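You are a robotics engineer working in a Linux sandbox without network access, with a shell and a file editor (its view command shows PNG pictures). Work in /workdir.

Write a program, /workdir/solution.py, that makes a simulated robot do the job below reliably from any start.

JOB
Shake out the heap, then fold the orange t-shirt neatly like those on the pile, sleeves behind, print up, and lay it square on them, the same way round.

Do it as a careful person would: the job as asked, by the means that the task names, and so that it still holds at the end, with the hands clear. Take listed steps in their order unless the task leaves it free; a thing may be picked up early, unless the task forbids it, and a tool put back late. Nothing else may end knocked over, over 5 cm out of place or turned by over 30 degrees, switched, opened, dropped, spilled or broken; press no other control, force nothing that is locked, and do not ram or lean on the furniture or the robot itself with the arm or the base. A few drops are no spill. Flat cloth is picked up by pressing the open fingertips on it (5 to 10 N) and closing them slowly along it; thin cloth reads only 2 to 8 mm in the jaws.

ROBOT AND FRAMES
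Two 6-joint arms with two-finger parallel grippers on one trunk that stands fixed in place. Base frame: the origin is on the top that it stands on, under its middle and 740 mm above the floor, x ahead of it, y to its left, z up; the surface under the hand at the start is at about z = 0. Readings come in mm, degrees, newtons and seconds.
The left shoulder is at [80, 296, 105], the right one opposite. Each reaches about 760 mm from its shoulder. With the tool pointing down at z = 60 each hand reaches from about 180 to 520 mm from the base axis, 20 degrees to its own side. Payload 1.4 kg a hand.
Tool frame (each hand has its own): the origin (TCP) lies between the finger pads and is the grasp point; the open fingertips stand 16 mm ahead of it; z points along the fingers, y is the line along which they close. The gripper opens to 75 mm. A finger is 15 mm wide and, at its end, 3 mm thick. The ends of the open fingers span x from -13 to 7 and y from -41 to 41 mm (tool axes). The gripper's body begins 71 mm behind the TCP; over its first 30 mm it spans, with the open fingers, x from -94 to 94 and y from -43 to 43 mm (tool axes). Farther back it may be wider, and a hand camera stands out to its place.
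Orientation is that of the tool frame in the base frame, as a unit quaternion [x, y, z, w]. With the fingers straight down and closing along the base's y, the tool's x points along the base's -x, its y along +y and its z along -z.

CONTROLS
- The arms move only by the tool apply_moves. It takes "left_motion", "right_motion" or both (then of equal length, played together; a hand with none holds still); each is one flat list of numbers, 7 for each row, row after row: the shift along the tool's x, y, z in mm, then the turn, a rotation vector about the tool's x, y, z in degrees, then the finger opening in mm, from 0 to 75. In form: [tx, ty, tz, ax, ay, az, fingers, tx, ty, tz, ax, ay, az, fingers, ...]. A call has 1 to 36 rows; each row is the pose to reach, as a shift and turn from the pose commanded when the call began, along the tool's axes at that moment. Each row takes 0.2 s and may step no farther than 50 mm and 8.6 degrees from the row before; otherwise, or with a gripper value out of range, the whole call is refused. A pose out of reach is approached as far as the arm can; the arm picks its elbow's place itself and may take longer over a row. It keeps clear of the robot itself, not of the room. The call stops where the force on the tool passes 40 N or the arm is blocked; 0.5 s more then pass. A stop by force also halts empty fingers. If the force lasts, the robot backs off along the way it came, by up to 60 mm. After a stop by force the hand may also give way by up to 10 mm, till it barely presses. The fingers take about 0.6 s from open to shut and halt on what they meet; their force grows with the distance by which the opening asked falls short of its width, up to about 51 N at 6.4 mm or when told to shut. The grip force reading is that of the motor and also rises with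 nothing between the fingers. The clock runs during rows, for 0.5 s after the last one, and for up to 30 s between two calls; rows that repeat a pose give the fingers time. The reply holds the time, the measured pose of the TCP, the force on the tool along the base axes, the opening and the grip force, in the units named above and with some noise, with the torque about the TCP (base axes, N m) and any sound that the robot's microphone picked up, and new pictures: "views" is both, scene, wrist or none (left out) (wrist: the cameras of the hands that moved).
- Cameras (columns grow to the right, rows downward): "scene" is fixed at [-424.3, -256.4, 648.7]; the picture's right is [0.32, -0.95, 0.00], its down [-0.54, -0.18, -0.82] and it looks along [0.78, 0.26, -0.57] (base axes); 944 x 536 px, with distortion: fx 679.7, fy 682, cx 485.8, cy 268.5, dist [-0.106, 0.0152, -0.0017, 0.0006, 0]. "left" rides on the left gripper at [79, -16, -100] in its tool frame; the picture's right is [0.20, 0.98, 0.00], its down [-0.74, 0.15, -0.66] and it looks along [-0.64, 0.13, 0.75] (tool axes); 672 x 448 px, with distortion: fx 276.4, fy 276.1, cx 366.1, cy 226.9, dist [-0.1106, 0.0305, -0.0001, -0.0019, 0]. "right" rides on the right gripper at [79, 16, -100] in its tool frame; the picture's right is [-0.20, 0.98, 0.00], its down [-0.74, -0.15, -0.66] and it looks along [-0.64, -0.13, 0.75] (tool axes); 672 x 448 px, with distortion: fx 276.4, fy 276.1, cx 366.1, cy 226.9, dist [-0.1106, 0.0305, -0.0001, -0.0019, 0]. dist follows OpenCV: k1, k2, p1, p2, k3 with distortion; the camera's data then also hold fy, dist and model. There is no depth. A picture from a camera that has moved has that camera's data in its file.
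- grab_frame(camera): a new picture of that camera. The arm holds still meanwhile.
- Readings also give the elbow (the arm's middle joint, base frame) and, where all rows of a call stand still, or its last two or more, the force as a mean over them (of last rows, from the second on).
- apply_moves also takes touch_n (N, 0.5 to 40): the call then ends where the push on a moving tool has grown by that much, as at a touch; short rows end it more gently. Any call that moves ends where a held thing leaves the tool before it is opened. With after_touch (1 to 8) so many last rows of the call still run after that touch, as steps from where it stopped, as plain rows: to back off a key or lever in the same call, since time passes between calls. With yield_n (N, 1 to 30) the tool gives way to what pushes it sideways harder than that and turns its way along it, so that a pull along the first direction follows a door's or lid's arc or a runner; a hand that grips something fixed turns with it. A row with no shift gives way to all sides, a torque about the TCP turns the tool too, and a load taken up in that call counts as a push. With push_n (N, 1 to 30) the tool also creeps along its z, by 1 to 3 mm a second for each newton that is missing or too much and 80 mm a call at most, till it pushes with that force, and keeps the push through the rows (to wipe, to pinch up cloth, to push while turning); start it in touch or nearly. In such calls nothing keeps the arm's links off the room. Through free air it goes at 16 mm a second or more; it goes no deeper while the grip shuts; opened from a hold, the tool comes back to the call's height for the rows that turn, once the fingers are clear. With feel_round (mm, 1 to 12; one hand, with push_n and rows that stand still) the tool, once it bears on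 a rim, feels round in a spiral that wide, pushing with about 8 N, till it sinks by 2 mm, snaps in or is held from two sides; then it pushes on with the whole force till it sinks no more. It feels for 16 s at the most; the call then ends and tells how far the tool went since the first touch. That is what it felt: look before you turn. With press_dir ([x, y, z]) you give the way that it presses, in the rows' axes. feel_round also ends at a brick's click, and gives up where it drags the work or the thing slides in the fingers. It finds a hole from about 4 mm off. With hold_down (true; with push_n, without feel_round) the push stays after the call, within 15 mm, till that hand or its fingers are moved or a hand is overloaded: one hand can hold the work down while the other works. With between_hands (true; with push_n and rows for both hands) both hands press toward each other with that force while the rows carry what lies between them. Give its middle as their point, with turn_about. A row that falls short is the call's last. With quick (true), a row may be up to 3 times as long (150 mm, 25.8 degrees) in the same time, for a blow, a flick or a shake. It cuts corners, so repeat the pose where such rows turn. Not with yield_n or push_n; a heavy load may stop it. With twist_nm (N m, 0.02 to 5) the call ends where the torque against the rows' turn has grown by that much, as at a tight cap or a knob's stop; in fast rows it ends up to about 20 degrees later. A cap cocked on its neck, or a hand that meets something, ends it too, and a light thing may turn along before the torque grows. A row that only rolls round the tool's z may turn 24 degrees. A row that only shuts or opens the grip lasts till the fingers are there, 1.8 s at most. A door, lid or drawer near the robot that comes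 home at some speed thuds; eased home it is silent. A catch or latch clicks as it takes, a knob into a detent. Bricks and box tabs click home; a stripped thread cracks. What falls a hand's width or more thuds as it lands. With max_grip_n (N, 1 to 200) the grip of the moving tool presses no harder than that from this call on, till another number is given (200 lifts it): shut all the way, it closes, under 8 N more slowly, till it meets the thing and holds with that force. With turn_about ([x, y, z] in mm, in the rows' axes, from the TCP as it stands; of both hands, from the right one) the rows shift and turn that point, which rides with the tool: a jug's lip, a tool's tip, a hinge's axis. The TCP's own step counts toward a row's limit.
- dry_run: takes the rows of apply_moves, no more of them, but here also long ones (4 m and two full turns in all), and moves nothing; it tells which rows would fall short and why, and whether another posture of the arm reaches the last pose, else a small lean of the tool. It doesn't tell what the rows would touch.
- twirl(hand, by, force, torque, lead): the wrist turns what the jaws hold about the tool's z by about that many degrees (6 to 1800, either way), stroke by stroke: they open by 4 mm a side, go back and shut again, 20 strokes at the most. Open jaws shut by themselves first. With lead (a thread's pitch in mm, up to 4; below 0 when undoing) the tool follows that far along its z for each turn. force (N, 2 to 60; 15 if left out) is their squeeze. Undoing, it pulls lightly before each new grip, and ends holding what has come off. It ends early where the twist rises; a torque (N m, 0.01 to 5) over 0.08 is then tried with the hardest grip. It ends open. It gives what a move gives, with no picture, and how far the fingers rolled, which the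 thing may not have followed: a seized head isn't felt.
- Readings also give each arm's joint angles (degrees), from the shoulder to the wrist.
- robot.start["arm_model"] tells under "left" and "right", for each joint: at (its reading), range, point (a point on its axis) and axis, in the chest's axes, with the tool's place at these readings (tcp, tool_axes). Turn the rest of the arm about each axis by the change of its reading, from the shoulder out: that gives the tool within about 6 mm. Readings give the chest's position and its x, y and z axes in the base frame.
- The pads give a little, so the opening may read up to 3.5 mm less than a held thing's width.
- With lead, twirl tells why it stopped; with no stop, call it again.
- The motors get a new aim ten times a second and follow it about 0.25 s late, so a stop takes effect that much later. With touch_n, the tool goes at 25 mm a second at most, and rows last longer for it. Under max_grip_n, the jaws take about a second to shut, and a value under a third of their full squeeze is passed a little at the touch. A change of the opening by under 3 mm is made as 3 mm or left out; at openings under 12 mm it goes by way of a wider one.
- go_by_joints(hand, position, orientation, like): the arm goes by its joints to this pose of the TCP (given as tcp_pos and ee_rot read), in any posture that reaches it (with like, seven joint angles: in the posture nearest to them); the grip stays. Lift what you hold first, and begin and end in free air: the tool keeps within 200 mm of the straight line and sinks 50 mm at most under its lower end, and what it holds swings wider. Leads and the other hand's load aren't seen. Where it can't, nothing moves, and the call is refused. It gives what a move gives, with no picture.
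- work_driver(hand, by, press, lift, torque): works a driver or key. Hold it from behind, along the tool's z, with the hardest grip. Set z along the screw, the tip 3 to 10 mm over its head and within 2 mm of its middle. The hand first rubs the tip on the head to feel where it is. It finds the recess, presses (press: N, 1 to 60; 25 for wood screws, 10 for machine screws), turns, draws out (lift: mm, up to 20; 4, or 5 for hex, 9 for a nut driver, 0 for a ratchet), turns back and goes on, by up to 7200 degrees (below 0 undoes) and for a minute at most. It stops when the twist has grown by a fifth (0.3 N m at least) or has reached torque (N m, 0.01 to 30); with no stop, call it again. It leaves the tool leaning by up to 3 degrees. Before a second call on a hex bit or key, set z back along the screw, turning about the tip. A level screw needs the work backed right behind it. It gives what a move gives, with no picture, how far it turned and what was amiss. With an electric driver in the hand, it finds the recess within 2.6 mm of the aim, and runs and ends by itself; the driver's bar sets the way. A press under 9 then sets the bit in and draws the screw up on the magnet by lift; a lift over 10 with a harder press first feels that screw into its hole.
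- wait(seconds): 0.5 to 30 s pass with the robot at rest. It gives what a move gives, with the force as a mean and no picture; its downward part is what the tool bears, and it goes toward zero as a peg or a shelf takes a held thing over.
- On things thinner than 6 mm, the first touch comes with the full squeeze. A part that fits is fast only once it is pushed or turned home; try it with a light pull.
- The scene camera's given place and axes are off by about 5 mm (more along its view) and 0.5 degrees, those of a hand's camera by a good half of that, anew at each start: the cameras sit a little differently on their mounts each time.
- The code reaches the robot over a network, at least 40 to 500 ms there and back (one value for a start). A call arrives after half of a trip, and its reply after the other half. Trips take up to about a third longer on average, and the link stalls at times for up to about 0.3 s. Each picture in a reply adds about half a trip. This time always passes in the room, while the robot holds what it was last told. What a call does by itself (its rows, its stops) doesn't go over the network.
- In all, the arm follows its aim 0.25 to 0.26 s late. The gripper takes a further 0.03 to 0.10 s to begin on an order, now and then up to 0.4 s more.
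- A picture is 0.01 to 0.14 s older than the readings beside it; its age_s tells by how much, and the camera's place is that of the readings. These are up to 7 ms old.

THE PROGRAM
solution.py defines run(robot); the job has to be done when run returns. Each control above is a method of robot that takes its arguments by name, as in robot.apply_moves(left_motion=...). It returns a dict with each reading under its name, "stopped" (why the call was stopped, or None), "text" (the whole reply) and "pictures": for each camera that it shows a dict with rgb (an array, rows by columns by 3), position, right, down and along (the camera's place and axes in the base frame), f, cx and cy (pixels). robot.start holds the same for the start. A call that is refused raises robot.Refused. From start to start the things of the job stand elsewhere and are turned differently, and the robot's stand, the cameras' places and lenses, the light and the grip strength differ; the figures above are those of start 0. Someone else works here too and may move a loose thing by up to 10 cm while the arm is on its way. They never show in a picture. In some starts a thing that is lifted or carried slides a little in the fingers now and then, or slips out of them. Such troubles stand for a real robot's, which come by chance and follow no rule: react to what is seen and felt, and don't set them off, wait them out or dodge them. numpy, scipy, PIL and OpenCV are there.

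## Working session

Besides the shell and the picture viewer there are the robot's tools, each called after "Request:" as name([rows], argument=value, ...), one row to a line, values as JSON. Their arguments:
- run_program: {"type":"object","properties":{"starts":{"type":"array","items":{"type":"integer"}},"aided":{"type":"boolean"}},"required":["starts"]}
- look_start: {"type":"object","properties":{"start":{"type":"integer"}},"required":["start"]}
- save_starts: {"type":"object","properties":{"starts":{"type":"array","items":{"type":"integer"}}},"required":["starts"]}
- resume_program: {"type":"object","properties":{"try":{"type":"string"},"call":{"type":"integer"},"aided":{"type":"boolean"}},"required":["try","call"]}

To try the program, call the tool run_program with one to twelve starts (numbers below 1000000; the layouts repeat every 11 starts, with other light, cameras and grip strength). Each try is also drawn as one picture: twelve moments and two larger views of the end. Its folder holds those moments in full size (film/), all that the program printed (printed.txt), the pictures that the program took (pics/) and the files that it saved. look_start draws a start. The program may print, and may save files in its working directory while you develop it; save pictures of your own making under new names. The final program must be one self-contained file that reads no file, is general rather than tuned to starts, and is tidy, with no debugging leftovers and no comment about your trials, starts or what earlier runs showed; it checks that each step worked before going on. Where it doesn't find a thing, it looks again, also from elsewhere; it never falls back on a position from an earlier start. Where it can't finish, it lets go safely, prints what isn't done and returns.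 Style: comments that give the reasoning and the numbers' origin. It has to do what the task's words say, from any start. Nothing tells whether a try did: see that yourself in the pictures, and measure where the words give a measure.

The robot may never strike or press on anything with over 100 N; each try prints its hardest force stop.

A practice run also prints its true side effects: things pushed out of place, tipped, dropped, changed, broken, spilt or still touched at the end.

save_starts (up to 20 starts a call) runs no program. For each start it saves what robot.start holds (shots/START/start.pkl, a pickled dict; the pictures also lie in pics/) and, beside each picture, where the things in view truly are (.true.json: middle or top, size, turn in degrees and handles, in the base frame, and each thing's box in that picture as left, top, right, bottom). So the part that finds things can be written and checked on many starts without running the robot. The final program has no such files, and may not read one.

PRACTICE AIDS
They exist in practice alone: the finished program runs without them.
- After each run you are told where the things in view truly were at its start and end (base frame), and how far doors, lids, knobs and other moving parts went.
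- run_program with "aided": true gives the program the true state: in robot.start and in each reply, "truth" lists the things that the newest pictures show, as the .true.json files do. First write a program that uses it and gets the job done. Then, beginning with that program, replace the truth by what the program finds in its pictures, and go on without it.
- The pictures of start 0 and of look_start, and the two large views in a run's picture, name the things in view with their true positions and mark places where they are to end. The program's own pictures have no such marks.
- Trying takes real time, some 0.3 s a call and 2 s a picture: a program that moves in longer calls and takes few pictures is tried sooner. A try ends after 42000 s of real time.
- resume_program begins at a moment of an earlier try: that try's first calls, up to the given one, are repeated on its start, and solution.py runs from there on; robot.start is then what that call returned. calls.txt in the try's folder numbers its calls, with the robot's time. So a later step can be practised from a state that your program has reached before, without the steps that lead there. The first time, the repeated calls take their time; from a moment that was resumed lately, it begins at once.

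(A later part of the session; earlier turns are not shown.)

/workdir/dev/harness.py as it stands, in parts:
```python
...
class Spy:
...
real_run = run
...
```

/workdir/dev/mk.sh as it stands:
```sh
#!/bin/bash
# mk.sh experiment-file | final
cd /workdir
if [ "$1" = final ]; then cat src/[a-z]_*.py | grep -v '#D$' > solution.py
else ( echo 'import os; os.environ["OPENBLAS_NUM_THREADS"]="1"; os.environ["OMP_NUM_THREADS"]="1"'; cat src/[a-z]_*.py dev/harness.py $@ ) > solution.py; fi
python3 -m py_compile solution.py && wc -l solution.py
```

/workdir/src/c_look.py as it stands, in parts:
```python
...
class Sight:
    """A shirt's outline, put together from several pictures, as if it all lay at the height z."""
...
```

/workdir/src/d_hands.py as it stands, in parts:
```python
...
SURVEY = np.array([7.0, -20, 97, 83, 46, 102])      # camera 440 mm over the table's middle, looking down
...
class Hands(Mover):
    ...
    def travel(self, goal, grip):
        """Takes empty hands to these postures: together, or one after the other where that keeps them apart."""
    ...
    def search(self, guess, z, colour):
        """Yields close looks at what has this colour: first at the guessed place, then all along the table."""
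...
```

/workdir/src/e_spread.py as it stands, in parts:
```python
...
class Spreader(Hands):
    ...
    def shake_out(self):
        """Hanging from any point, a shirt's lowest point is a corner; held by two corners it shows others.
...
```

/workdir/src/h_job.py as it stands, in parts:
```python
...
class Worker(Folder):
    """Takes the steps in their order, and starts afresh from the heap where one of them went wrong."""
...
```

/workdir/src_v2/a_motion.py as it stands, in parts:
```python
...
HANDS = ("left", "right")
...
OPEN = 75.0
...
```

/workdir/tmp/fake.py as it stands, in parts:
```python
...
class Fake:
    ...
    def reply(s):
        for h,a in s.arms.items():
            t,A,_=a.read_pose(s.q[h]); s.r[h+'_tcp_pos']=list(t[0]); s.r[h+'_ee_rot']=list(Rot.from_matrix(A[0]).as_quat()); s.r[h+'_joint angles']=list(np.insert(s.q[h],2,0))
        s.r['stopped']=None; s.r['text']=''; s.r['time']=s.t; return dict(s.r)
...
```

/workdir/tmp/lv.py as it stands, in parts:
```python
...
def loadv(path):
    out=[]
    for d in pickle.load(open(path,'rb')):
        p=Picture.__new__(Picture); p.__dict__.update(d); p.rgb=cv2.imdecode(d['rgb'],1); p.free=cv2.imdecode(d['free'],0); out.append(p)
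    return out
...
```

```bash
cd /workdir; cat src/f_pile.py src/g_fold.py
```

```text
# ---------------------------------------------------------------- the pile

PILE_TOP = 41.0             # two folded shirts, from the parallax of their top
LOAD_OUTLINE = 58.0         # the height of the orange shirt's outline when it lies on them

# The pushes to choose from: the course from the pile's heading, the length, and the turn on the way.
# Two fingertips 80 mm apart can steer the pile round a radius of 130 mm; 230 mm leaves a reserve.
PUSHES = np.array([(side, length, share * min(np.degrees(length / 230), 34))
                   for side in range(0, 360, 90) for length in range(25, 400, 15) for share in np.linspace(-1, 1, 7)])

# Points round the robot's foot plates, its shoulders' columns and its mast.
FEET = np.array([[x, side * y] for side in (1, -1) for x, y in (
    (20, 400), (60, 400), (100, 400), (100, 350), (116, 300), (100, 250), (100, 200), (60, 200), (20, 200), (40, 40), (55, 0))], float)


def along_arcs(pose, push, share=1.0):
    """Where these shares of these pushes take a pose (x, y, heading)."""
    side, length, bend = push[..., 0], share * push[..., 1], share * push[..., 2]
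    chord, course = length * np.sinc(bend / 360.0), np.radians(pose[..., 2] + side + bend / 2)
    return np.stack([pose[..., 0] + chord * np.cos(course), pose[..., 1] + chord * np.sin(course), pose[..., 2] + bend], -1)


class Pusher(Spreader):
    """Finds the pile, and slides it over the table with the open fingertips against its lowest shirt."""

    pile = None         # its pose when it was last seen
    half = None         # half its length and width
    load = None         # once the orange shirt hides the pile: its pose less the pile's

    def floor(self, spot):
        if self.half is None:
            return 0.0
        up = direction(self.pile[2])
        outside = (np.abs([up, left_of(up)] @ (spot - self.pile[:2])) - self.half).max()
        return 0.0 if outside > 45 else PILE_TOP if outside < -25 else None

    def find_pile(self, guess):
        """Looks for the pile near the guessed pose, and then elsewhere."""
        up = direction(guess[2]) if len(guess) > 2 else None
        # A folded shirt is rounded, and its outline from above lies about two thirds up.
        colour, z = (blueness, PILE_TOP - 9) if self.load is None else (redness, LOAD_OUTLINE)
        for sight in self.search(guess[:2], z, colour):
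            box = Box(sight, up)
            show_box(self, sight, box, 'pile', z)  #D
            if box.fill > 0.8 and 140 < box.size.min() and box.size.max() < 240:
                pose = np.r_[box.centre, wrap(heading(box.up))]
                if self.load is None:
                    # The collar's low tips hardly count in the outline, which puts its middle 7 mm back.
                    self.pile, self.half = pose + xyz(7 * box.up, 0), box.size / 2 + [6, 3]
                else:
                    self.pile = pose - self.load
                return
        raise Trouble("the pile is not to be seen")

    def cramped(self, poses, sides, keep_off):
        """By how much the pile, or the hand behind it, lacks room or reach along each row of poses."""
        room, xy = self.room, poses[..., :2]
        up, course = (np.moveaxis(direction(poses[..., 2] + turned), 0, -1) for turned in (0, sides[:, None]))
        tips = xy - (self.half[sides.astype(int) // 90 % 2, None, None] + 7) * course
        # Upright, the hand's body stands 100 mm back from its fingertips, and 56 mm to each side.
        body, body_size = tips - 100 * course, 56 * np.abs(left_of(course))
        size = self.half[0] * np.abs(up) + self.half[1] * np.abs(left_of(up))
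        high, low = np.maximum(xy + size, body + body_size), np.minimum(xy - size, body - body_size)
        misses = [high[..., 0] + 12 - room.far, high[..., 1] + 15 - room.left, room.right + 15 - low[..., 1], -45 - tips[..., 0]]
        for point in np.vstack([FEET, keep_off]):
            misses.append(np.minimum(self.half[0] - np.abs(((point - xy) * up).sum(-1)),
                                     self.half[1] - np.abs(((point - xy) * left_of(up)).sum(-1))) + 6)
        radii = np.array([np.linalg.norm(tips - self.arms[h].base, axis=-1) for h in HANDS])
        return np.maximum(np.max(misses, 0).max(1), np.maximum(165 - radii, radii - 550).max(2).min(0))

    def push_postures(self, pose, push):
        """The worst cost, the hand and the postures for one push, from 22 mm short of the pile on."""
        poses = np.vstack([along_arcs(pose, np.array([push[0], -22, 0])),
                           along_arcs(pose, push, np.linspace(0, 1, 2 + int(push[1] / 60)))])
        courses, found = poses[:, 2] + push[0], []
        tips = poses[:, :2] - (self.half[int(push[0]) // 90 % 2] + 7) * direction(courses).T
        # The fingers lean toward the pile, so that only their tips touch it, and more so under the orange shirt,
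        # which may overhang. Their backs slope by 20 degrees.
        more = 0 if self.load is None else 9
        for h, (face, lean) in itertools.product(HANDS, ((180, -15 - more), (0, 35 + more))):
            outward = heading(tips[0] - self.arms[h].base)
            roll = wrap(courses[0] + face - outward)
            if abs(roll) > 135 or np.linalg.norm(tips - self.arms[h].base, axis=1).max() > 560:
                continue
            q = {OTHER[h]: PARKED, h: np.array([-SIDE[h] * outward, 5, 115, 50, 90, np.clip(SIDE[h] * roll, -110, 110)])}
            path, worst = [], 0.0
            for tip, course in zip(tips, courses):
                axes, upright = tool(course + face, lean), tool(course + face, lean - 15 * np.sign(lean))

                def task(tcp, now):
                    # The tips lie level and square to the course; the lean may go, but by 15 degrees at most.
                    across = now[:, :, 1] @ np.array([xyz(direction(course), 0), [0, 0, 1]]).T
                    return np.hstack([reach(xyz(tip, 10), axes, (0, 0.15, 0))(tcp, now), 200 * across,
                                      np.maximum(turn_between(upright, now)[:, 1:2] * np.sign(lean), 0)])

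                q, cost = self.solve({h: task}, q)
                path, worst = path + [q], max(worst, cost)
            found.append((worst, h, path))
        return min(found, key=lambda f: f[0], default=(np.inf, None, None))

    def plan_push(self, goal, slack, keep_off):
        """The first push of the best route of up to three, or None if none is worth it; `slack` weighs x, y and heading."""
        def miss(poses):
            return (((poses - goal) / slack) ** 2).sum(-1)

        effort = 1.6 + PUSHES[:, 1] / 500 + (PUSHES[:, 2] / 35) ** 2
        poses, spent, routes, found = self.pile[None], np.zeros(1), np.zeros((1, 0), int), []
        for depth in range(3):
            ends, costs = along_arcs(poses[:, None], PUSHES), spent[:, None] + effort
            # All first and second pushes are followed up, but only the promising last ones.
            order = np.argsort(costs + miss(ends) * (depth == 2), axis=None)[:40000 if depth == 2 else None]
            before, push = np.unravel_index(order, costs.shape)
            # The pile may start in a tight place; then it only must not get tighter.
            tight = [self.cramped(along_arcs(poses[before, None], PUSHES[push, None], shares), PUSHES[push, 0], keep_off)
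                     for shares in (np.linspace(0, 1, 7), np.zeros(1))]
            free = tight[0] <= np.clip(tight[1], 0, 8 * (depth == 0)) + 1
            poses, spent, routes = ends[before, push][free], costs[before, push][free], np.c_[routes[before], push][free]
            found += [((spent + miss(poses))[i], routes[i]) for i in np.argsort(spent + miss(poses))[:3000]]
            distinct = np.unique(np.round(poses / [14, 14, 5]), axis=0, return_index=True)[1]
            poses, spent, routes = poses[distinct], spent[distinct], routes[distinct]
        tried = {}

        def within_reach(pose, push):
            key = tuple(np.round(np.r_[pose, push] / [25, 25, 8, 1, 40, 10]))            # near pushes fare alike
            if key not in tried and len(tried) < 150:
                tried[key] = self.push_postures(pose, push)[0] < 300
            return tried.get(key, False)

        for cost, route in sorted(found, key=lambda f: f[0]):
            starts = itertools.accumulate(PUSHES[route], along_arcs, initial=self.pile)
            if cost < miss(self.pile) and all(itertools.starmap(within_reach, zip(starts, PUSHES[route]))):
                log('  push plan', *PUSHES[route], '%.1f' % cost, len(tried))  #D
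                return PUSHES[route[0]]
        return None

    def push(self, push):
        _, h, path = self.push_postures(self.pile, push)
        arm, course = self.arms[h], direction(self.pile[2] + push[0])

        def beside(q, way, back, z):
            return {h: (xyz(arm.tip(q)[:2] - back * way, z), arm.orientation(q)), "pace": 0.6}

        self.travel(self.postures({h: beside(path[0][h], course, 12, 130)[h]}, path[0]), OPEN)
        # The tips feel for the table and then keep 4 mm over it: the lowest shirt is 20 mm thick, with rounded sides.
        if not self.move(beside(path[0][h], course, 6, 14), {**beside(path[0][h], course, 6, -4), "rows": 2}):
            level = arm.tip(self.joints(h))[2]
            log('level', level)  #D
            self.move(*[{**beside(q[h], course, 0, level + 4), "pace": 0.35} for q in path])
        shots(self, 'push')  #D
        self.anchor()
        self.go(*[beside(arm.q, direction(heading(course) + push[2]), 24, z) for z in (max(arm.tip()[2], 16), 130)])

    def slide(self, goal, slack, keep_off=np.zeros((0, 2))):
        """Slides the pile to the goal, and looks after each push where it has got to."""
        for _ in range(9):
            goal = np.array([*goal[:2], self.pile[2] + wrap(goal[2] - self.pile[2])])
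            push = self.plan_push(goal, slack, keep_off) if np.linalg.norm((self.pile - goal) / slack) > 1.5 else None
            if push is None:
                break
            log('  expect', along_arcs(self.pile, push))  #D
            self.push(push)
            self.find_pile(along_arcs(self.pile, push))
        log('SLID', self.pile, 'goal', goal)  #D
        if np.abs((self.pile - goal) / slack).max() > 2.3:
            raise Trouble("the pile could not be slid to its place")


# ---------------------------------------------------------------- folding

class Strip:
    """The shirt lying crosswise, back up and collar to the given side, with its far side folded in."""

    def __init__(self, sight, side):
        self.sight, along = sight, side * sight.outline[:, 1]
        edge = np.array([sight.border(np.array([sight.centre[0], side * t]), direction(0))
                         for t in np.linspace(along.min() + 30, along.max() - 70, 12)])
        slope, offset = np.polyfit(edge[:, 1], edge[:, 0], 1)
        self.up = side * unit([slope, 1.0])
        self.inward = side * left_of(self.up)
        self.top, _, misfit = sight.yoke(self.up, YOKE[np.abs(YOKE[:, 1]) <= 63])
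        self.half = (self.top - [offset, 0]) @ self.inward
        self.origin = self.top - self.half * self.inward
        self.length = (self.top - sight.border(self.top - 200 * self.up, -self.up)) @ self.up
        self.widths = np.array([self.width(down) for down in (60, 100, 140, 200, 280, self.length - 30)])
        log('strip half %.0f length %.0f misfit %.1f head %.0f out %.0f print %.0f' % (self.half, self.length, misfit, heading(self.up), -self.across(sight.outline).min(), sight.emblem()[1]), np.round(self.widths), self.origin)  #D
        show(sight, 'strip', [self.top], [[self.at(0, 0), self.at(self.length, 0), self.at(self.length, self.widths[-1]), self.at(0, self.widths[0])]], z=sight.z)  #D
        # The limits are those that still give a packet within the stated 25 mm and 15 mm.
        if misfit > 5.5 or not 61 < self.half < 102 or not 350 < self.length < 410 or sight.emblem()[1] > 700:
            raise Trouble("the shirt does not lie smooth on its front")
        if abs(slope) > 0.25 or self.across(sight.outline).min() < -18:
            raise Trouble("the shirt's far side is not folded in straight")

    def at(self, down, across):
        """The place so far down from the collar's tips, and so far in from the far edge."""
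        return self.origin - down * self.up + across * self.inward

    def across(self, point):
        return (point - self.origin) @ self.inward

    def width(self, down):
        return self.across(self.sight.border(self.at(down, 40), self.inward))


class Packet(Box):
    """The folded shirt, if it is as large as it should be, square, and has its print in the middle below the collar."""

    def __init__(self, sight, up, like):
        super().__init__(sight, up)
        self.sight, (emblem, area) = sight, sight.emblem()
        frame = np.array([self.up, left_of(self.up)])
        outline = (sight.outline - self.centre) @ frame.T
        show_box(None, sight, self, 'packet', sight.z); log('  print', area, None if emblem is None else frame @ (emblem - self.centre), 'extent', outline.min(0), outline.max(0), 'like', like)  #D
        if self.fill < 0.87 or np.abs(self.size - like).max() > 24 or (np.abs(outline) - self.size / 2).max() > 16:
            raise Trouble("the folded shirt is not square, or not as large as those on the pile")
        # The collar droops over the hem, which brings its tips 12 mm nearer to the print.
        if area < 2600 or np.abs(frame @ (emblem - self.centre) - [outline[:, 0].max() - PRINT_DOWN + 12, 0]).max() > 25:
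            raise Trouble("the folded shirt does not show its collar and print in the middle")


class Folder(Pusher):
    """Folds the flat shirt and lays it on the pile."""

    def fold_near_side(self, strip):
        """Takes the near sleeve's tip and the hem's corner over a line that mirrors the far edge."""
        sight, up, inward = strip.sight, strip.up, strip.inward
        # The cloth is springy and spreads by some 18 mm when it is doubled again.
        width = np.clip(2 * strip.half, *(2 * self.half[1] + np.array([-16, -6])))
        lines = {self.lead: width, OTHER[self.lead]: width - 6}
        if not width + 25 < strip.widths[-1] < BODY - 25:
            raise Trouble("one of the hem's corners is not where it should be")
        # The sleeve's upper corner, 120 mm down and 205 mm from the middle, draws the shoulder along; the lower one doesn't.
        tip = sight.outline[(strip.across(sight.outline) - 0.6 * np.abs((strip.top - sight.outline) @ up - 120)).argmax()]
        if strip.across(tip) < strip.half + 168:
            raise Trouble("the near sleeve is tucked under")
        side = sight.border(strip.at(strip.length - 40, width), inward)
        corner, way = sight.border(side - 13 * inward, -up) + 13 * up, sight.inward(tip)
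        cost, grasps = self.best_grasps({OTHER[self.lead]: (corner, heading(inward)),
                                         self.lead: (self.within_reach(tip + 15 * way), heading(way))})
        log('cost', cost, 'sleeve tip', strip.across(tip), 'width', width)  #D
        show(sight, 'fold1', [g[0] for g in grasps.values()] + [strip.top], [[strip.at(0, 0), strip.at(strip.length, 0), strip.at(strip.length, width - 10), strip.at(0, width)]], spy=self.robot)  #D
        self.pinch(grasps, opening=30)
        start = {h: self.arms[h].tip()[:2] for h in HANDS}
        # The fold's loop and the height at which the hands let go take up 24 mm.
        travel = {h: 2 * (strip.across(start[h]) - lines[h]) - 24 for h in HANDS}
        axes = {h: tool(self.yaw(h)) for h in HANDS}
        log('travel', travel)  #D

        def pose(h, share):
            gone, left = share * travel[h], (1 - share) * travel[h]
            z = min(0.4 * travel[h] + 18, 24 + 0.95 * gone, 18 + left)
            return xyz(start[h] - gone * inward, z), turn(35 * share * np.cross([0, 0, 1], xyz(-inward, 0))) @ axes[h]

        self.go(*[{h: pose(h, share) for h in HANDS} for share in (0.05, 0.2, 0.35, 0.5, 0.65, 0.8, 0.92, 1)], pace=0.55)
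        self.release(HANDS, 28, -8 * inward, 60)

    def fold_in_half(self, strip):
        """Takes both shoulders over to the hem, which brings the print to the top."""
        if np.abs(strip.widths - 2 * self.half[1] + 8).max() > 28:
            raise Trouble("the shirt's sides are not folded in evenly")
        # The hands hold 44 mm below the collar's tips: any lower, and the collar flops back.
        # The near shoulder has sagged while it hung, so the place on it is taken from its outline.
        up, opening, loft = strip.up, 38.0, 85.0
        far, near, width, slant = self.lead, OTHER[self.lead], np.median(strip.widths[:3]), unit(strip.up + strip.inward)
        anchors = {far: strip.at(44, 15), near: strip.sight.border(strip.at(80, width - 55), slant) - (13 + self.bite / 2) * slant}
        # The collar lies flat only well past the hem, and the cloth in the jaws and the loops take some 45 mm of the way.
        aside = ((strip.widths[-1] + strip.widths[3]) / 2 - width) / 2
        ends = {h: strip.at(strip.length + 66 - (strip.top - spot) @ up, strip.across(spot) + aside) for h, spot in anchors.items()}
        found = []
        for slants in ((45, 35), (30, 35), (60, 35), (45, 15), (15, 50), (15, 35)):       # turned apart till both hands have room
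            outs = {h: direction(heading(up) - SIDE[h] * slant) for h, slant in zip((near, far), slants)}
            path = [{h: (xyz(anchors[h] + gap / 2 * outs[h], 0), tilted(outs[h], 6), (1.5, 0.2, 0.4)) for h in HANDS}
                    for gap in (opening, 0)]
            for share, z, pitch, firm in ((0.04, 30, 0, 0.4), (0.25, loft, 0, 0.3), (0.5, loft, 0, 0.3),
                                          (0.78, loft, -10, 0.3), (1, 24, -15, 0.5)):
                nod = turn(pitch * np.cross([0, 0, 1], xyz(up, 0)))
                path.append({h: (xyz(anchors[h] + share * (ends[h] - anchors[h]), z), nod @ tilted(outs[h], 0), (firm, 0.2, 0.4))
                             for h in HANDS})
            found.append((*self.plan(path), outs))
            log('  half', slants, '%.0f' % found[-1][0])  #D
            if found[-1][0] < 200:
                break
        cost, postures, outs = min(found, key=lambda f: f[0])
        show(strip.sight, 'half', list(anchors.values()) + [anchors[h] + opening * outs[h] for h in HANDS] + list(ends.values()), spy=self.robot)  #D
        if cost > 1500:
            raise Trouble("the hands can't get at the shoulders")
        q = postures[0]
        self.approach(HANDS, q, 60, opening)
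        self.press({**{h: self.raised(h, 18, q[h]) for h in HANDS}, "pace": 0.6}, {**{h: self.raised(h, -2, q[h]) for h in HANDS}, "rows": 2})
        level = {h: self.arms[h].tip(self.joints(h))[2] for h in HANDS}
        log('level', level)  #D
        # The inner finger stays in its place, and the outer one sweeps all layers of the shoulder against it.
        self.shut(HANDS, lambda share, more: {h: (xyz(anchors[h] + (1 - share) * opening / 2 * outs[h], level[h] - 7 - 2 * share - more),
                                                  self.arms[h].orientation(q[h])) for h in HANDS}, opening)
        if not all(self.holds(h, 2.2 if self.bite < 30 else 0.7) for h in HANDS):         # with its flap, it reads 2.6 mm or more
            self.release(HANDS)
            raise Missed("a hand did not get all layers of its shoulder")
        self.follow(HANDS, postures[2:], 0.55)
        shots(self, 'down', ('scene',))  #D
        # The opening fingers brush on for 30 mm, which lays the collar flat.
        poses = {h: (self.arms[h].tip(), self.arms[h].orientation()) for h in HANDS}
        self.go(*[{**{h: (tip + xyz(-ahead * up, rise), axes) for h, (tip, axes) in poses.items()}, "grip": 24.0, "rows": 3}
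                  for ahead, rise in ((0, 5), (30, 10), (35, 70))])

    def swing_round(self, packet, goal):
        """Tows the packet by the middle of its fold to the goal; it swings round behind the hand like a trailer."""
        h, up = self.lead, packet.up
        edge = packet.sight.border(packet.centre, -up)
        hitch, course, path = edge + 16 * up, heading(up), []
        # A square that is dragged by its edge pivots about a point 140 mm behind the grip.
        for step in np.tile((goal - hitch) / 6, (6, 1)):
            axle = hitch + 140 * direction(course)
            hitch = hitch + step
            course += wrap(heading(axle - hitch) - course)
            path.append({h: (xyz(hitch, 14), tilted(-direction(course), SCOOP_TILT), (0.4, 0.4, 0.6))})
        log('course', course)  #D
        self.follow([h], self.scoop({h: (edge, up)}, path, 16, 58), 0.45)
        self.withdraw([h])

    def carry(self, packet, floor=0.0):
        """Lifts the packet by both sides just below the shoulders, and lays it on the pile with its fold first."""
        up, down, bite = packet.up, 62.0, 20.0
        ahead, hang, pile_up = packet.size[0] / 2 - down, packet.size[0] - down, direction(self.pile[2])
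        edges = {h: (packet.sight.border(packet.centre + ahead * up, SIDE[h] * left_of(up)), -SIDE[h] * left_of(up)) for h in HANDS}
        span = np.linalg.norm(edges["left"][0] - edges["right"][0]) - 2 * bite
        start, end = (edges["left"][0] + edges["right"][0]) / 2, self.pile[:2] + ahead * pile_up
        turning = wrap(self.pile[2] - heading(up))

        def pose(centre, z, turned, raised):
            way = direction(heading(up) + turned * turning)
            nod = turn(raised * 40 * np.cross(xyz(way, 0), [0, 0, 1]))          # the jaws turn with the hanging cloth
            return {h: (xyz(centre + SIDE[h] * span / 2 * left_of(way), z), nod @ tilted(SIDE[h] * left_of(way), SCOOP_TILT), (0.3, 0.3, 0.3))
                    for h in HANDS}

        # Up and down, the hands follow the curve on which the cloth peels off without being dragged.
        high, lifted, over = PILE_TOP + hang + 30, start - 0.75 * hang * up, end - (hang + 5) * pile_up
        path = [pose(start - 0.08 * hang * up, floor + 0.3 * hang, 0, 0.3), pose(start - 0.35 * hang * up, floor + 0.7 * hang, 0, 0.7),
                pose(lifted, high, 0, 1), pose((lifted + over) / 2, high, 0.5, 1), pose(over, high, 1, 1),
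                pose(over + 10 * pile_up, high - 35, 1, 1), pose(end - 0.38 * hang * pile_up, PILE_TOP + 0.65 * hang, 1, 0.6),
                pose(end - 0.1 * hang * pile_up, PILE_TOP + 0.3 * hang, 1, 0.25), pose(end, PILE_TOP + 8, 1, 0)]
        postures = self.scoop(edges, path, bite, 62, floor)
        self.follow(HANDS, postures[:5] + postures[4:5] * 2, 0.5)           # with a pause for the swing
        shots(self, 'over')  #D
        self.check_hold(HANDS)
        self.follow(HANDS, postures[5:], 0.4)
        self.withdraw(HANDS)
```

```bash
cd /workdir; cat src/h_job.py; cat tmp/t66.py; cat tmp/fake.py; cat tmp/lv.py
```

```text
# ---------------------------------------------------------------- the job

# The shirt is handled between the arms. Both hands can lay it on the pile only there, too, so the pile is
# slid in for that and back afterwards. Places are (x, y toward the leading hand's side).
STACKING, WAITING, READY, ASIDE, BEYOND = np.array([[278.0, 200], [295, 400], [170, -70], [250, -130], [230, 625]])


class Worker(Folder):
    """Takes the steps in their order, and starts afresh from the heap where one of them went wrong."""

    home = None         # the pose in which the pile is to be left

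    def place(self, spot):
        return spot * [1, SIDE[self.lead]]

    def insist(self, step):
        """Looks and tries again where the fingers took nothing."""
        for self.bite in Spreader.bite + np.array([0, 9, 18]):
            try:
                return step()
            except Missed:
                log('MISSED')  #D
                continue
        raise Trouble("the fingers keep missing the cloth")

    def check_pile(self):
        """Looks at the pile afresh. If someone has moved it meanwhile, it is to end moved as much."""
        before = self.pile
        self.find_pile(before)
        if np.linalg.norm((self.pile - before)[:2]) > 35:
            self.home = self.home + self.pile - before
            log('PILE MOVED', self.pile - before)  #D

    def set_aside(self, spot):
        """Puts the shirt down in a heap at this place."""
        sight = self.find_shirt()
        h = self.take(sight, sight.corner(-np.linalg.norm(sight.outline - spot, axis=1)))
        self.hoist(h, spot)
        self.go(*[{h: self.natural(h, spot, z), "pace": 0.7} for z in (300, 60)])
        self.release([h])

    def make_room(self):
        """Slides the pile out from between the arms, if it is there, after taking the shirt off it and out of its way."""
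        side = SIDE[self.lead]
        if abs(self.pile[1]) > WAITING[1] - 50:
            return
        in_the_way = side * (self.find_shirt().centre[1] - self.pile[1]) > 150
        self.insist(lambda: self.set_aside(self.place(BEYOND if in_the_way else ASIDE)))
        self.load = None
        self.find_pile(self.pile)
        self.slide([*self.place(WAITING), self.home[2]], np.array([20, 12, 20]))

    def packet(self, up, on_pile=False):
        sight = self.inspect(self.pile[:2], LOAD_OUTLINE, redness) if on_pile else self.survey(20)
        return Packet(sight, up, 2 * self.half + [0, 6])          # the pile's rounded sides make it look 6 mm narrower

    def fold(self):
        """Folds the shirt, and leaves it turned so that both hands can take it by its sides. Returns the packet."""
        side = SIDE[self.lead]
        # Each pinch gathers some cloth: the fold comes some 13 mm inside the place where the fingers took it.
        self.insist(lambda: self.lay_crosswise(self.shake_out(), self.half[1] + 10, self.half[1] + 2))
        self.insist(lambda: self.fold_near_side(Strip(self.survey(8), side)))
        self.insist(lambda: self.fold_in_half(Strip(self.survey(10), side)))
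        self.insist(lambda: self.swing_round(self.packet(direction(-90 * side)), self.place(READY)))
        return self.packet(direction(-45 * side))

    def stack(self, packet):
        """Fetches the pile and lays the packet on it, and again if its edges are not within 20 mm of the pile's."""
        self.check_pile()
        self.slide([*self.place(STACKING), 0], np.array([12, 22, 9]), packet.corners())
        self.insist(lambda: self.carry(self.packet(packet.up)))
        up = direction(self.pile[2])
        for again in (True, True, False):
            packet = self.packet(up, on_pile=True)
            extent = np.percentile((packet.sight.outline - self.pile[:2]) @ np.array([up, left_of(up)]).T, [1, 99], axis=0)
            load = np.r_[packet.centre - self.pile[:2], wrap(heading(packet.up) - self.pile[2])]
            log('STACK load', load, 'edges', np.abs(extent) - self.half - [0, 3])  #D
            if np.abs(np.abs(extent) - self.half - [0, 3]).max() < 20 and abs(load[2]) < 14:
                self.load = load
                return
            if again:
                self.insist(lambda: self.carry(packet, PILE_TOP))
        raise Trouble("the folded shirt does not lie square on the pile")

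    def slide_home(self):
        self.slide(self.home, np.array([14, 14, 8]))

    def look_round(self):
        pictures = self.settle_in()
        try:
            guess = Sight(pictures, self.room, PILE_TOP, Grid((-60, 470), (-800, 800), 4.0), blueness).centre
        except Trouble:
            guess = self.place(WAITING)
        self.find_pile(guess)
        self.home = self.pile

    def work(self):
        self.look_round()
        while True:
            try:
                self.make_room()
                self.stack(self.fold())
                self.slide_home()
                self.packet(direction(self.pile[2]), on_pile=True)
                return
            except Trouble:
                log('REDO', traceback.format_exc().splitlines()[-1])  #D
                if self.reply["time"] > PATIENCE:
                    raise
                self.put_down()

    def leave(self):
        """After a failure: puts the shirt down and, if it can, the pile back."""
        self.put_down()
        if self.home is not None:
            self.slide_home()


def run(robot):
    worker = Worker(robot)
    for step in (worker.work, worker.leave):
        try:
            step()
            break
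        except (Trouble, robot.Refused) as trouble:
            print("Not done:", trouble)
    worker.anchor()
    worker.move({**dict.fromkeys(HANDS, PARKED), "grip": OPEN})
from lv import *
from fake import Fake
f=Fake(ns); spy=Spy(f); ns['SPY']=spy; w=Worker(spy); w.room.far=445; w.room.left,w.room.right=462,-732; f.room=w.room
for k in ('show','shots','show_box'): ns[k]=lambda *a,**k: None
ns['log']=lambda *a: None if str(a[0]).startswith('#') else print('   ',*a,flush=True)
class Stop(Exception): pass
def pinch(g,**k): print('PINCH',{h:(v[0].round(),round(v[1])) for h,v in g.items()}, w.pinch_postures(g)[1]); raise Stop
w.pinch=pinch
for run,v in (('029_start29',10),('029_start26',5),('029_start26',18),('029_start23',11),('029_start31',7),('029_start30',11)):
    s=Sight(loadv('/workdir/runs/%s/v%02d.pkl'%(run,v)),w.room); w.find_shirt=lambda: s; print(run,v)
    try: print(w.shake_out())
    except Stop: pass
# a kinematic stand-in for the robot, to catch programming errors and to look at planned paths
import pickle,numpy as np
from scipy.spatial.transform import Rotation as Rot
class Fake:
    class Refused(Exception): pass
    def __init__(s,ns,st=0):
        s.ns=ns; s.start=pickle.load(open(f'/workdir/shots/{st}/start.pkl','rb')); s.r=dict(s.start); s.r.pop('truth',None)
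        s.arms={h:ns['Arm'](h,s.start,ns['Room']()) for h in ns['HANDS']}; s.q={h:a.zero.copy() for h,a in s.arms.items()}
        s.cmd={h:a.commanded for h,a in s.arms.items()}; s.t=0; s.worst=(1e9,)
    def ik(s,h,p,R):
        a=s.arms[h]; q=s.q[h].copy(); probe=np.vstack([np.zeros(6),.02*np.eye(6)])
        for _ in range(30):
            t,A,_=a.read_pose(q+probe); m=np.hstack([t-p,3*s.ns['turn_between'](R,A)])
            if np.abs(m[0]).max()<.05: break
            J=(m[1:]-m[0])/.02; d=np.linalg.solve(J@J.T+.01*np.eye(6),-J@m[0]); q=np.clip(q+d*min(1,15/np.abs(d).max()),a.limits[:,0]-2,a.limits[:,1]+2)
        if np.abs(m[0]).max()>3: print('  IK miss',h,m[0].round(1),q.round())
        s.q[h]=q
    def reply(s):
        for h,a in s.arms.items():
            t,A,_=a.read_pose(s.q[h]); s.r[h+'_tcp_pos']=list(t[0]); s.r[h+'_ee_rot']=list(Rot.from_matrix(A[0]).as_quat()); s.r[h+'_joint angles']=list(np.insert(s.q[h],2,0))
        s.r['stopped']=None; s.r['text']=''; s.r['time']=s.t; return dict(s.r)
    def go_by_joints(s,**k): return s.reply()
    def grab_frame(s,camera): return s.reply()
    def wait(s,seconds): return s.reply()
    def apply_moves(s,**k):
        T={h:np.reshape(k[h+'_motion'],(-1,7)) for h in s.arms if h+'_motion' in k}; n=len(next(iter(T.values()))); base=dict(s.cmd); lim=3 if k.get('quick') else 1
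        for i in range(n):
            for h,t in T.items():
                p=base[h][0]+base[h][1]@t[i,:3]; R=base[h][1]@s.ns['turn'](t[i,3:6])
                if np.linalg.norm(p-s.cmd[h][0])>50*lim or np.linalg.norm(s.ns['turn_between'](s.cmd[h][1],R))>8.6*lim or not 0<=t[i,6]<=75: raise s.Refused('row %d %s'%(i,t[i]))
                s.cmd[h]=(p,R); s.ik(h,p,R); s.r[h+'_opening']=max(t[i,6],3)
            for h in T:
                a=s.arms[h]; a.room=s.room if hasattr(s,'room') else a.room; o=s.arms[s.ns['OTHER'][h]].balls(s.q[s.ns['OTHER'][h]])[None,:,:3]
                c=a.crowding(s.q[h][None],a.true_pose(s.q[h])[2],a.read_pose(s.q[h])[2],o)[0]
                if c.max()>6: print('  crowd',h,'row',i,'of',n,round(c.max()),'idx',c.argmax(),a.tip(s.q[h]).round())
        s.t+=.2*n+.5; return s.reply()
import os,time,sys,glob,re,ast; ns={}
exec(open('/workdir/solution.py').read(),ns); globals().update(ns)
def loadv(path):
    out=[]
    for d in pickle.load(open(path,'rb')):
        p=Picture.__new__(Picture); p.__dict__.update(d); p.rgb=cv2.imdecode(d['rgb'],1); p.free=cv2.imdecode(d['free'],0); out.append(p)
    return out
def room_of(run):
    r=Room(); m=re.search(r'calib (\S+) (\S+) (\S+)',open(run+'/log.txt').read())
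    r.far,r.left,r.right=map(float,m.groups()) if m else (444,460,-740); return r
def truths(run):
    out={}; t=None
    for l in open(run+'/log.txt'):
        if '   truth' in l:
            try: t=ast.literal_eval(l[l.index('{'):])
            except Exception: pass
        m=re.match(r'\s+view (\d+) (\S+)',l)
        if m: out[int(m.group(1))]=(m.group(2),t)
    return out
```

```bash
cd /workdir; cat > dev/e25.py <<'E'
LIMIT, HARD = 9000, 15000
def experiment(spy): real_run(spy)
E
dev/mk.sh dev/e25.py; cd tmp; cat > t80.py <<'E'
from lv import *
from fake import Fake
f=Fake(ns); spy=Spy(f); ns['SPY']=spy; w=Worker(spy); w.room.far=445; w.room.left,w.room.right=462,-732; f.room=w.room
for k in ('show','shots','show_box'): ns[k]=lambda *a,**k: None
ns['log']=lambda *a: None if str(a[0]).startswith('#') else print('   ',*a,flush=True)
class Stop(Exception): pass
for run in sys.argv[1:]:
    files=sorted(glob.glob('/workdir/runs/%s/v*_*.jpg'%run))
    files=[x for x in files if re.search('take|spread|hem|side',x)]
    it=iter(files)
    def nxt():
        try: x=next(it)
        except StopIteration: raise Stop
        print(x[-20:]); w.travel(dict.fromkeys(HANDS,SURVEY),OPEN)
        return Sight(loadv(re.sub(r'_[a-z0-9]+\.jpg','.pkl',x)),w.room)
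    w.find_shirt=nxt; f.t=0; w.reply['time']=0
    while True:
        try: print('RETURN', w.shake_out())
        except Stop: break
E
ls /workdir/runs | grep 031; timeout 500 python3 t80.py 031_start40 031_start35 2>&1 | grep -v -E 'level|crowd' | tail -70
```

```text
1909 solution.py
031_start33
031_start34
031_start35
031_start36
031_start37
031_start38
031_start39
031_start40
031_start41
031_start42
031_start43
031_start44
      after None hem 5.1 area 35448 ends 251
start40/v14_take.jpg
      after trail hem 5.1 area 31052 ends 288
art40/v15_spread.jpg
      after trail hem 4.4 area 32164 ends 379
    span 440.9581620114189
_start40/v16_hem.jpg
      after spread hem 8.3 area 39860 ends 452
      notch 14 gap 307 [38.4 32.9]
    span 441.03008120329343
art40/v17_spread.jpg
      after spread hem 5.5 area 67912 ends 383
      notch 42 gap 310 [36.4 25.9]
    span 440.9608267395648
art40/v18_spread.jpg
      after spread hem 3.7 area 63028 ends 378
      notch 19 gap 254 [44.4 30. ]
    span 280.9879451816344
start35/v02_take.jpg
      after None hem 4.9 area 29060 ends 248
start35/v03_take.jpg
      after trail hem 5.2 area 35156 ends 343
art35/v04_spread.jpg
      after trail hem 9.4 area 37868 ends 451
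    span 440.94766428559836
_start35/v05_hem.jpg
      after spread hem 5.1 area 50288 ends 475
      notch 9 gap 284 [37.7 34.7]
    span 440.97782948408803
_start35/v06_hem.jpg
      after spread hem 2.6 area 87128 ends 398
      notch 24 gap 296 [29.8 21.9]
    span 280.9388448043705
art35/v07_spread.jpg
      after lengthwise hem 2.9 area 78292 ends 409
      notch 7 gap 292 [31.6 31. ]
    span 280.9338765159464
art35/v08_spread.jpg
      after lengthwise hem 5.1 area 80452 ends 405
      notch 21 gap 349 [20.6 32.9]
    span 440.9842449594326
_start35/v09_hem.jpg
      after spread hem 3.7 area 68016 ends 434
      notch 4 gap 275 [31.8 31.7]
    span 280.9391994316074
_start35/v10_hem.jpg
      after lengthwise hem 3.3 area 84476 ends 391
      notch 17 gap 274 [32.4 29.8]
    span 280.950693394625
art35/v11_side97.jpg
      flat: yoke -0.3 print 4068 up True length 286
      after lengthwise hem 2.9 area 81364 ends 399
RETURN <Flat object at 0x7fb8e41272f0>
start35/v13_take.jpg
      flat: yoke -1.3 print 0 up False length 372
      after None hem 6.1 area 85016 ends 404
    cost 1.0425159288410297
    span 357.93935851803263
start35/v14_take.jpg
      after crosswise hem 4.8 area 46188 ends 383
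      notch 22 gap 330 [44.4 30.6]
    span 440.96182766196074
art35/v15_spread.jpg
      after spread hem 6.9 area 46036 ends 409
      notch 9 gap 290 [45.3 49.8]
    span 440.9675325889566
art35/v16_spread.jpg
      after spread hem 5.1 area 43044 ends 412
      notch 19 gap 201 [29.9 43.9]
    span 440.998161802264
```

Request:
run_program(starts=[60,61,62,63,64,65,66,67,68,69,70,71], aided=true)

```text
start 60: the program ran to its end; ended at 550 s after 211 calls; force stops 0; side effects: none; picture: runs/035_start60/film.png
truly, at the start (base frame, mm): small orange t-shirt middle [169.0, -89.0, 22.0], its own corners (two of the hem, then the upper outer ends) [[147.0, -4.0, 2.0], [89.0, -75.0, 10.0], [89.0, -159.0, 15.0], [268.0, -50.0, 1.0]], the middle of its top edge [128.0, -191.0, 7.0], 24% lying open; folded blue t-shirt middle [220.0, -482.0, 30.0], turned -88.0 degrees; folded grey t-shirt middle [227.0, -488.0, 10.0], turned -90.0 degrees
truly, at the end (base frame, mm): small orange t-shirt middle [208.0, -479.0, 55.0], its own corners (two of the hem, then the upper outer ends) [[293.0, -421.0, 54.0], [273.0, -530.0, 50.0], [249.0, -454.0, 55.0], [177.0, -450.0, 53.0]], the middle of its top edge [302.0, -455.0, 48.0], 27% lying open; folded blue t-shirt middle [216.0, -477.0, 30.0], turned -94.0 degrees; folded grey t-shirt middle [217.0, -482.0, 10.0], turned -95.0 degrees

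start 61: the program ran to its end; ended at 619 s after 243 calls; force stops 0; side effects: none; picture: runs/035_start61/film.png
truly, at the start (base frame, mm): small orange t-shirt middle [172.0, -86.0, 22.0], its own corners (two of the hem, then the upper outer ends) [[186.0, 2.0, 2.0], [104.0, -41.0, 10.0], [71.0, -118.0, 15.0], [278.0, -89.0, 1.0]], the middle of its top edge [95.0, -163.0, 7.0], 24% lying open; folded blue t-shirt middle [151.0, -509.0, 30.0], turned -91.0 degrees; folded grey t-shirt middle [157.0, -516.0, 10.0], turned -93.0 degrees
truly, at the end (base frame, mm): small orange t-shirt middle [289.0, 55.0, 15.0], its own corners (two of the hem, then the upper outer ends) [[402.0, -118.0, 14.0], [397.0, 112.0, 11.0], [220.0, 56.0, 6.0], [393.0, 101.0, 5.0]], the middle of its top edge [251.0, 141.0, 2.0], 35% lying open
SystemError: wall limit

start 62: the program ran to its end; ended at 611 s after 217 calls; force stops 0; side effects: none; picture: runs/035_start62/film.png
truly, at the start (base frame, mm): small orange t-shirt middle [169.0, -89.0, 22.0], its own corners (two of the hem, then the upper outer ends) [[148.0, -3.0, 2.0], [89.0, -74.0, 10.0], [88.0, -158.0, 15.0], [268.0, -51.0, 1.0]], the middle of its top edge [127.0, -190.0, 7.0], 24% lying open; folded blue t-shirt middle [131.0, -514.0, 30.0], turned -84.0 degrees; folded grey t-shirt middle [138.0, -518.0, 10.0], turned -87.0 degrees
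truly, at the end (base frame, mm): small orange t-shirt middle [270.0, -64.0, 18.0], its own corners (two of the hem, then the upper outer ends) [[321.0, 2.0, 9.0], [257.0, 112.0, 2.0], [216.0, -15.0, 13.0], [260.0, -159.0, 1.0]], the middle of its top edge [239.0, -179.0, 6.0], 37% lying open
SystemError: wall limit

start 63: the program ran to its end; ended at 756 s after 272 calls; force stops 0; side effects: rag pile was pushed out of place; picture: runs/035_start63/film.png
truly, at the start (base frame, mm): small orange t-shirt middle [168.0, -93.0, 22.0], its own corners (two of the hem, then the upper outer ends) [[121.0, -17.0, 2.0], [88.0, -103.0, 10.0], [112.0, -183.0, 15.0], [251.0, -26.0, 1.0]], the middle of its top edge [159.0, -202.0, 7.0], 24% lying open; folded blue t-shirt middle [184.0, -505.0, 30.0], turned -87.0 degrees; folded grey t-shirt middle [191.0, -511.0, 10.0], turned -89.0 degrees
truly, at the end (base frame, mm): small orange t-shirt middle [260.0, -10.0, 17.0], its own corners (two of the hem, then the upper outer ends) [[221.0, 145.0, 2.0], [256.0, -57.0, 3.0], [253.0, -209.0, 9.0], [271.0, 166.0, 1.0]], the middle of its top edge [267.0, -57.0, 2.0], 35% lying open
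SystemError: wall limit

start 64: the program ran to its end; ended at 541 s after 214 calls; force stops 0; side effects: none; picture: runs/035_start64/film.png
truly, at the start (base frame, mm): small orange t-shirt middle [186.0, -106.0, 22.0], its own corners (two of the hem, then the upper outer ends) [[156.0, -189.0, 2.0], [244.0, -162.0, 10.0], [291.0, -94.0, 15.0], [82.0, -82.0, 1.0]], the middle of its top edge [277.0, -45.0, 7.0], 24% lying open; folded blue t-shirt middle [219.0, -471.0, 30.0], turned -95.0 degrees; folded grey t-shirt middle [223.0, -478.0, 10.0], turned -98.0 degrees
truly, at the end (base frame, mm): small orange t-shirt middle [218.0, -457.0, 55.0], its own corners (two of the hem, then the upper outer ends) [[303.0, -411.0, 46.0], [276.0, -487.0, 47.0], [255.0, -406.0, 65.0], [183.0, -444.0, 48.0]], the middle of its top edge [307.0, -443.0, 42.0], 25% lying open; folded blue t-shirt middle [215.0, -469.0, 30.0], turned -96.0 degrees; folded grey t-shirt middle [219.0, -474.0, 10.0], turned -98.0 degrees

start 65: the program ran to its end; ended at 676 s after 263 calls; force stops 0; side effects: none; picture: runs/035_start65/film.png
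truly, at the start (base frame, mm): small orange t-shirt middle [179.0, -107.0, 22.0], its own corners (two of the hem, then the upper outer ends) [[109.0, -161.0, 2.0], [197.0, -186.0, 10.0], [274.0, -154.0, 15.0], [105.0, -32.0, 1.0]], the middle of its top edge [288.0, -105.0, 7.0], 24% lying open; folded grey t-shirt middle [87.0, -513.0, 10.0], turned -78.0 degrees
truly, at the end (base frame, mm): small orange t-shirt middle [283.0, -16.0, 7.0], its own corners (two of the hem, then the upper outer ends) [[363.0, 184.0, 6.0], [191.0, 151.0, 2.0], [132.0, -50.0, 1.0], [295.0, -110.0, 7.0]], the middle of its top edge [314.0, -171.0, 2.0], 73% lying open
SystemError: wall limit

start 66: the program ran to its end; ended at 543 s after 202 calls; force stops 0; side effects: none; picture: runs/035_start66/film.png
truly, at the start (base frame, mm): small orange t-shirt middle [188.0, -86.0, 22.0], its own corners (two of the hem, then the upper outer ends) [[276.0, -80.0, 2.0], [216.0, -10.0, 10.0], [134.0, 6.0, 15.0], [207.0, -190.0, 1.0]], the middle of its top edge [96.0, -26.0, 7.0], 23% lying open; folded blue t-shirt middle [179.0, -508.0, 30.0], turned -112.0 degrees; folded grey t-shirt middle [178.0, -517.0, 10.0], turned -115.0 degrees
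truly, at the end (base frame, mm): small orange t-shirt middle [166.0, -499.0, 55.0], its own corners (two of the hem, then the upper outer ends) [[243.0, -505.0, 52.0], [199.0, -572.0, 46.0], [208.0, -467.0, 59.0], [175.0, -482.0, 57.0]], the middle of its top edge [263.0, -530.0, 42.0], 29% lying open; folded blue t-shirt middle [167.0, -501.0, 30.0], turned -121.0 degrees; folded grey t-shirt middle [163.0, -506.0, 10.0], turned -123.0 degrees

start 67: the program ran to its end; ended at 714 s after 300 calls; force stops 0; side effects: rag pile was pushed out of place; picture: runs/035_start67/film.png
truly, at the start (base frame, mm): small orange t-shirt middle [191.0, 209.0, 22.0], its own corners (two of the hem, then the upper outer ends) [[268.0, 165.0, 2.0], [258.0, 256.0, 10.0], [198.0, 315.0, 15.0], [150.0, 111.0, 1.0]], the middle of its top edge [148.0, 309.0, 7.0], 24% lying open; folded blue t-shirt middle [228.0, -123.0, 30.0], turned -92.0 degrees; folded grey t-shirt middle [233.0, -130.0, 10.0], turned -94.0 degrees
truly, at the end (base frame, mm): small orange t-shirt middle [304.0, 18.0, 11.0], its own corners (two of the hem, then the upper outer ends) [[214.0, 106.0, 12.0], [342.0, 130.0, 26.0], [347.0, -104.0, 26.0], [157.0, 6.0, 3.0]], the middle of its top edge [315.0, -113.0, 10.0], 51% lying open; folded blue t-shirt middle [291.0, 410.0, 30.0], turned -95.0 degrees; folded grey t-shirt middle [295.0, 405.0, 10.0], turned -97.0 degrees
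SystemError: wall limit

start 68: the program ran to its end; ended at 511 s after 203 calls; force stops 0; side effects: none; picture: runs/035_start68/film.png
truly, at the start (base frame, mm): small orange t-shirt middle [171.0, -87.0, 22.0], its own corners (two of the hem, then the upper outer ends) [[167.0, 1.0, 2.0], [95.0, -57.0, 10.0], [78.0, -138.0, 15.0], [275.0, -70.0, 1.0]], the middle of its top edge [109.0, -178.0, 7.0], 24% lying open; folded blue t-shirt middle [134.0, -521.0, 30.0], turned -76.0 degrees; folded grey t-shirt middle [141.0, -522.0, 10.0], turned -79.0 degrees
truly, at the end (base frame, mm): small orange t-shirt middle [127.0, -504.0, 55.0], its own corners (two of the hem, then the upper outer ends) [[190.0, -470.0, 50.0], [189.0, -511.0, 47.0], [144.0, -454.0, 59.0], [122.0, -499.0, 46.0]], the middle of its top edge [220.0, -464.0, 42.0], 27% lying open; folded blue t-shirt middle [130.0, -511.0, 30.0], turned -78.0 degrees; folded grey t-shirt middle [131.0, -512.0, 10.0], turned -79.0 degrees

start 69: the program ran to its end; ended at 1002 s after 389 calls; force stops 2, the hardest at 44 N; side effects: rag pile was pushed out of place; picture: runs/035_start69/film.png
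truly, at the start (base frame, mm): small orange t-shirt middle [189.0, -86.0, 22.0], its own corners (two of the hem, then the upper outer ends) [[277.0, -90.0, 2.0], [225.0, -14.0, 10.0], [145.0, 11.0, 15.0], [197.0, -192.0, 1.0]], the middle of its top edge [103.0, -18.0, 7.0], 24% lying open; folded blue t-shirt middle [114.0, -507.0, 30.0], turned -99.0 degrees; folded grey t-shirt middle [117.0, -515.0, 10.0], turned -102.0 degrees
truly, at the end (base frame, mm): small orange t-shirt middle [207.0, 142.0, 25.0], its own corners (two of the hem, then the upper outer ends) [[275.0, 96.0, 24.0], [223.0, 100.0, 43.0], [256.0, 153.0, 24.0], [192.0, 150.0, 16.0]], the middle of its top edge [265.0, 141.0, 45.0], 19% lying open; folded blue t-shirt middle [290.0, -400.0, 30.0], turned -86.0 degrees; folded grey t-shirt middle [288.0, -403.0, 10.0], turned -86.0 degrees
SystemError: wall limit

start 70: the program ran to its end; ended at 678 s after 286 calls; force stops 0; side effects: none; picture: runs/035_start70/film.png
truly, at the start (base frame, mm): small orange t-shirt middle [168.0, -92.0, 22.0], its own corners (two of the hem, then the upper outer ends) [[125.0, -14.0, 2.0], [87.0, -98.0, 10.0], [107.0, -179.0, 15.0], [254.0, -30.0, 1.0]], the middle of its top edge [153.0, -201.0, 7.0], 24% lying open; folded blue t-shirt middle [214.0, -496.0, 30.0], turned -69.0 degrees; folded grey t-shirt middle [221.0, -496.0, 10.0], turned -72.0 degrees
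truly, at the end (base frame, mm): small orange t-shirt middle [267.0, 13.0, 13.0], its own corners (two of the hem, then the upper outer ends) [[362.0, 57.0, 17.0], [389.0, -60.0, 13.0], [133.0, -30.0, 12.0], [250.0, 111.0, 1.0]], the middle of its top edge [134.0, 19.0, 7.0], 52% lying open
SystemError: wall limit

start 71: the program ran to its end; ended at 664 s after 257 calls; force stops 0; side effects: none; picture: runs/035_start71/film.png
truly, at the start (base frame, mm): small orange t-shirt middle [169.0, -89.0, 22.0], its own corners (two of the hem, then the upper outer ends) [[147.0, -4.0, 2.0], [89.0, -75.0, 10.0], [89.0, -159.0, 15.0], [268.0, -50.0, 1.0]], the middle of its top edge [128.0, -191.0, 7.0], 24% lying open; folded blue t-shirt middle [220.0, -482.0, 30.0], turned -88.0 degrees; folded grey t-shirt middle [227.0, -488.0, 10.0], turned -90.0 degrees
truly, at the end (base frame, mm): small orange t-shirt middle [216.0, -473.0, 55.0], its own corners (two of the hem, then the upper outer ends) [[265.0, -396.0, 54.0], [278.0, -518.0, 54.0], [244.0, -423.0, 64.0], [212.0, -490.0, 52.0]], the middle of its top edge [310.0, -438.0, 42.0], 28% lying open; folded blue t-shirt middle [218.0, -475.0, 30.0], turned -87.0 degrees; folded grey t-shirt middle [220.0, -480.0, 10.0], turned -89.0 degrees
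```

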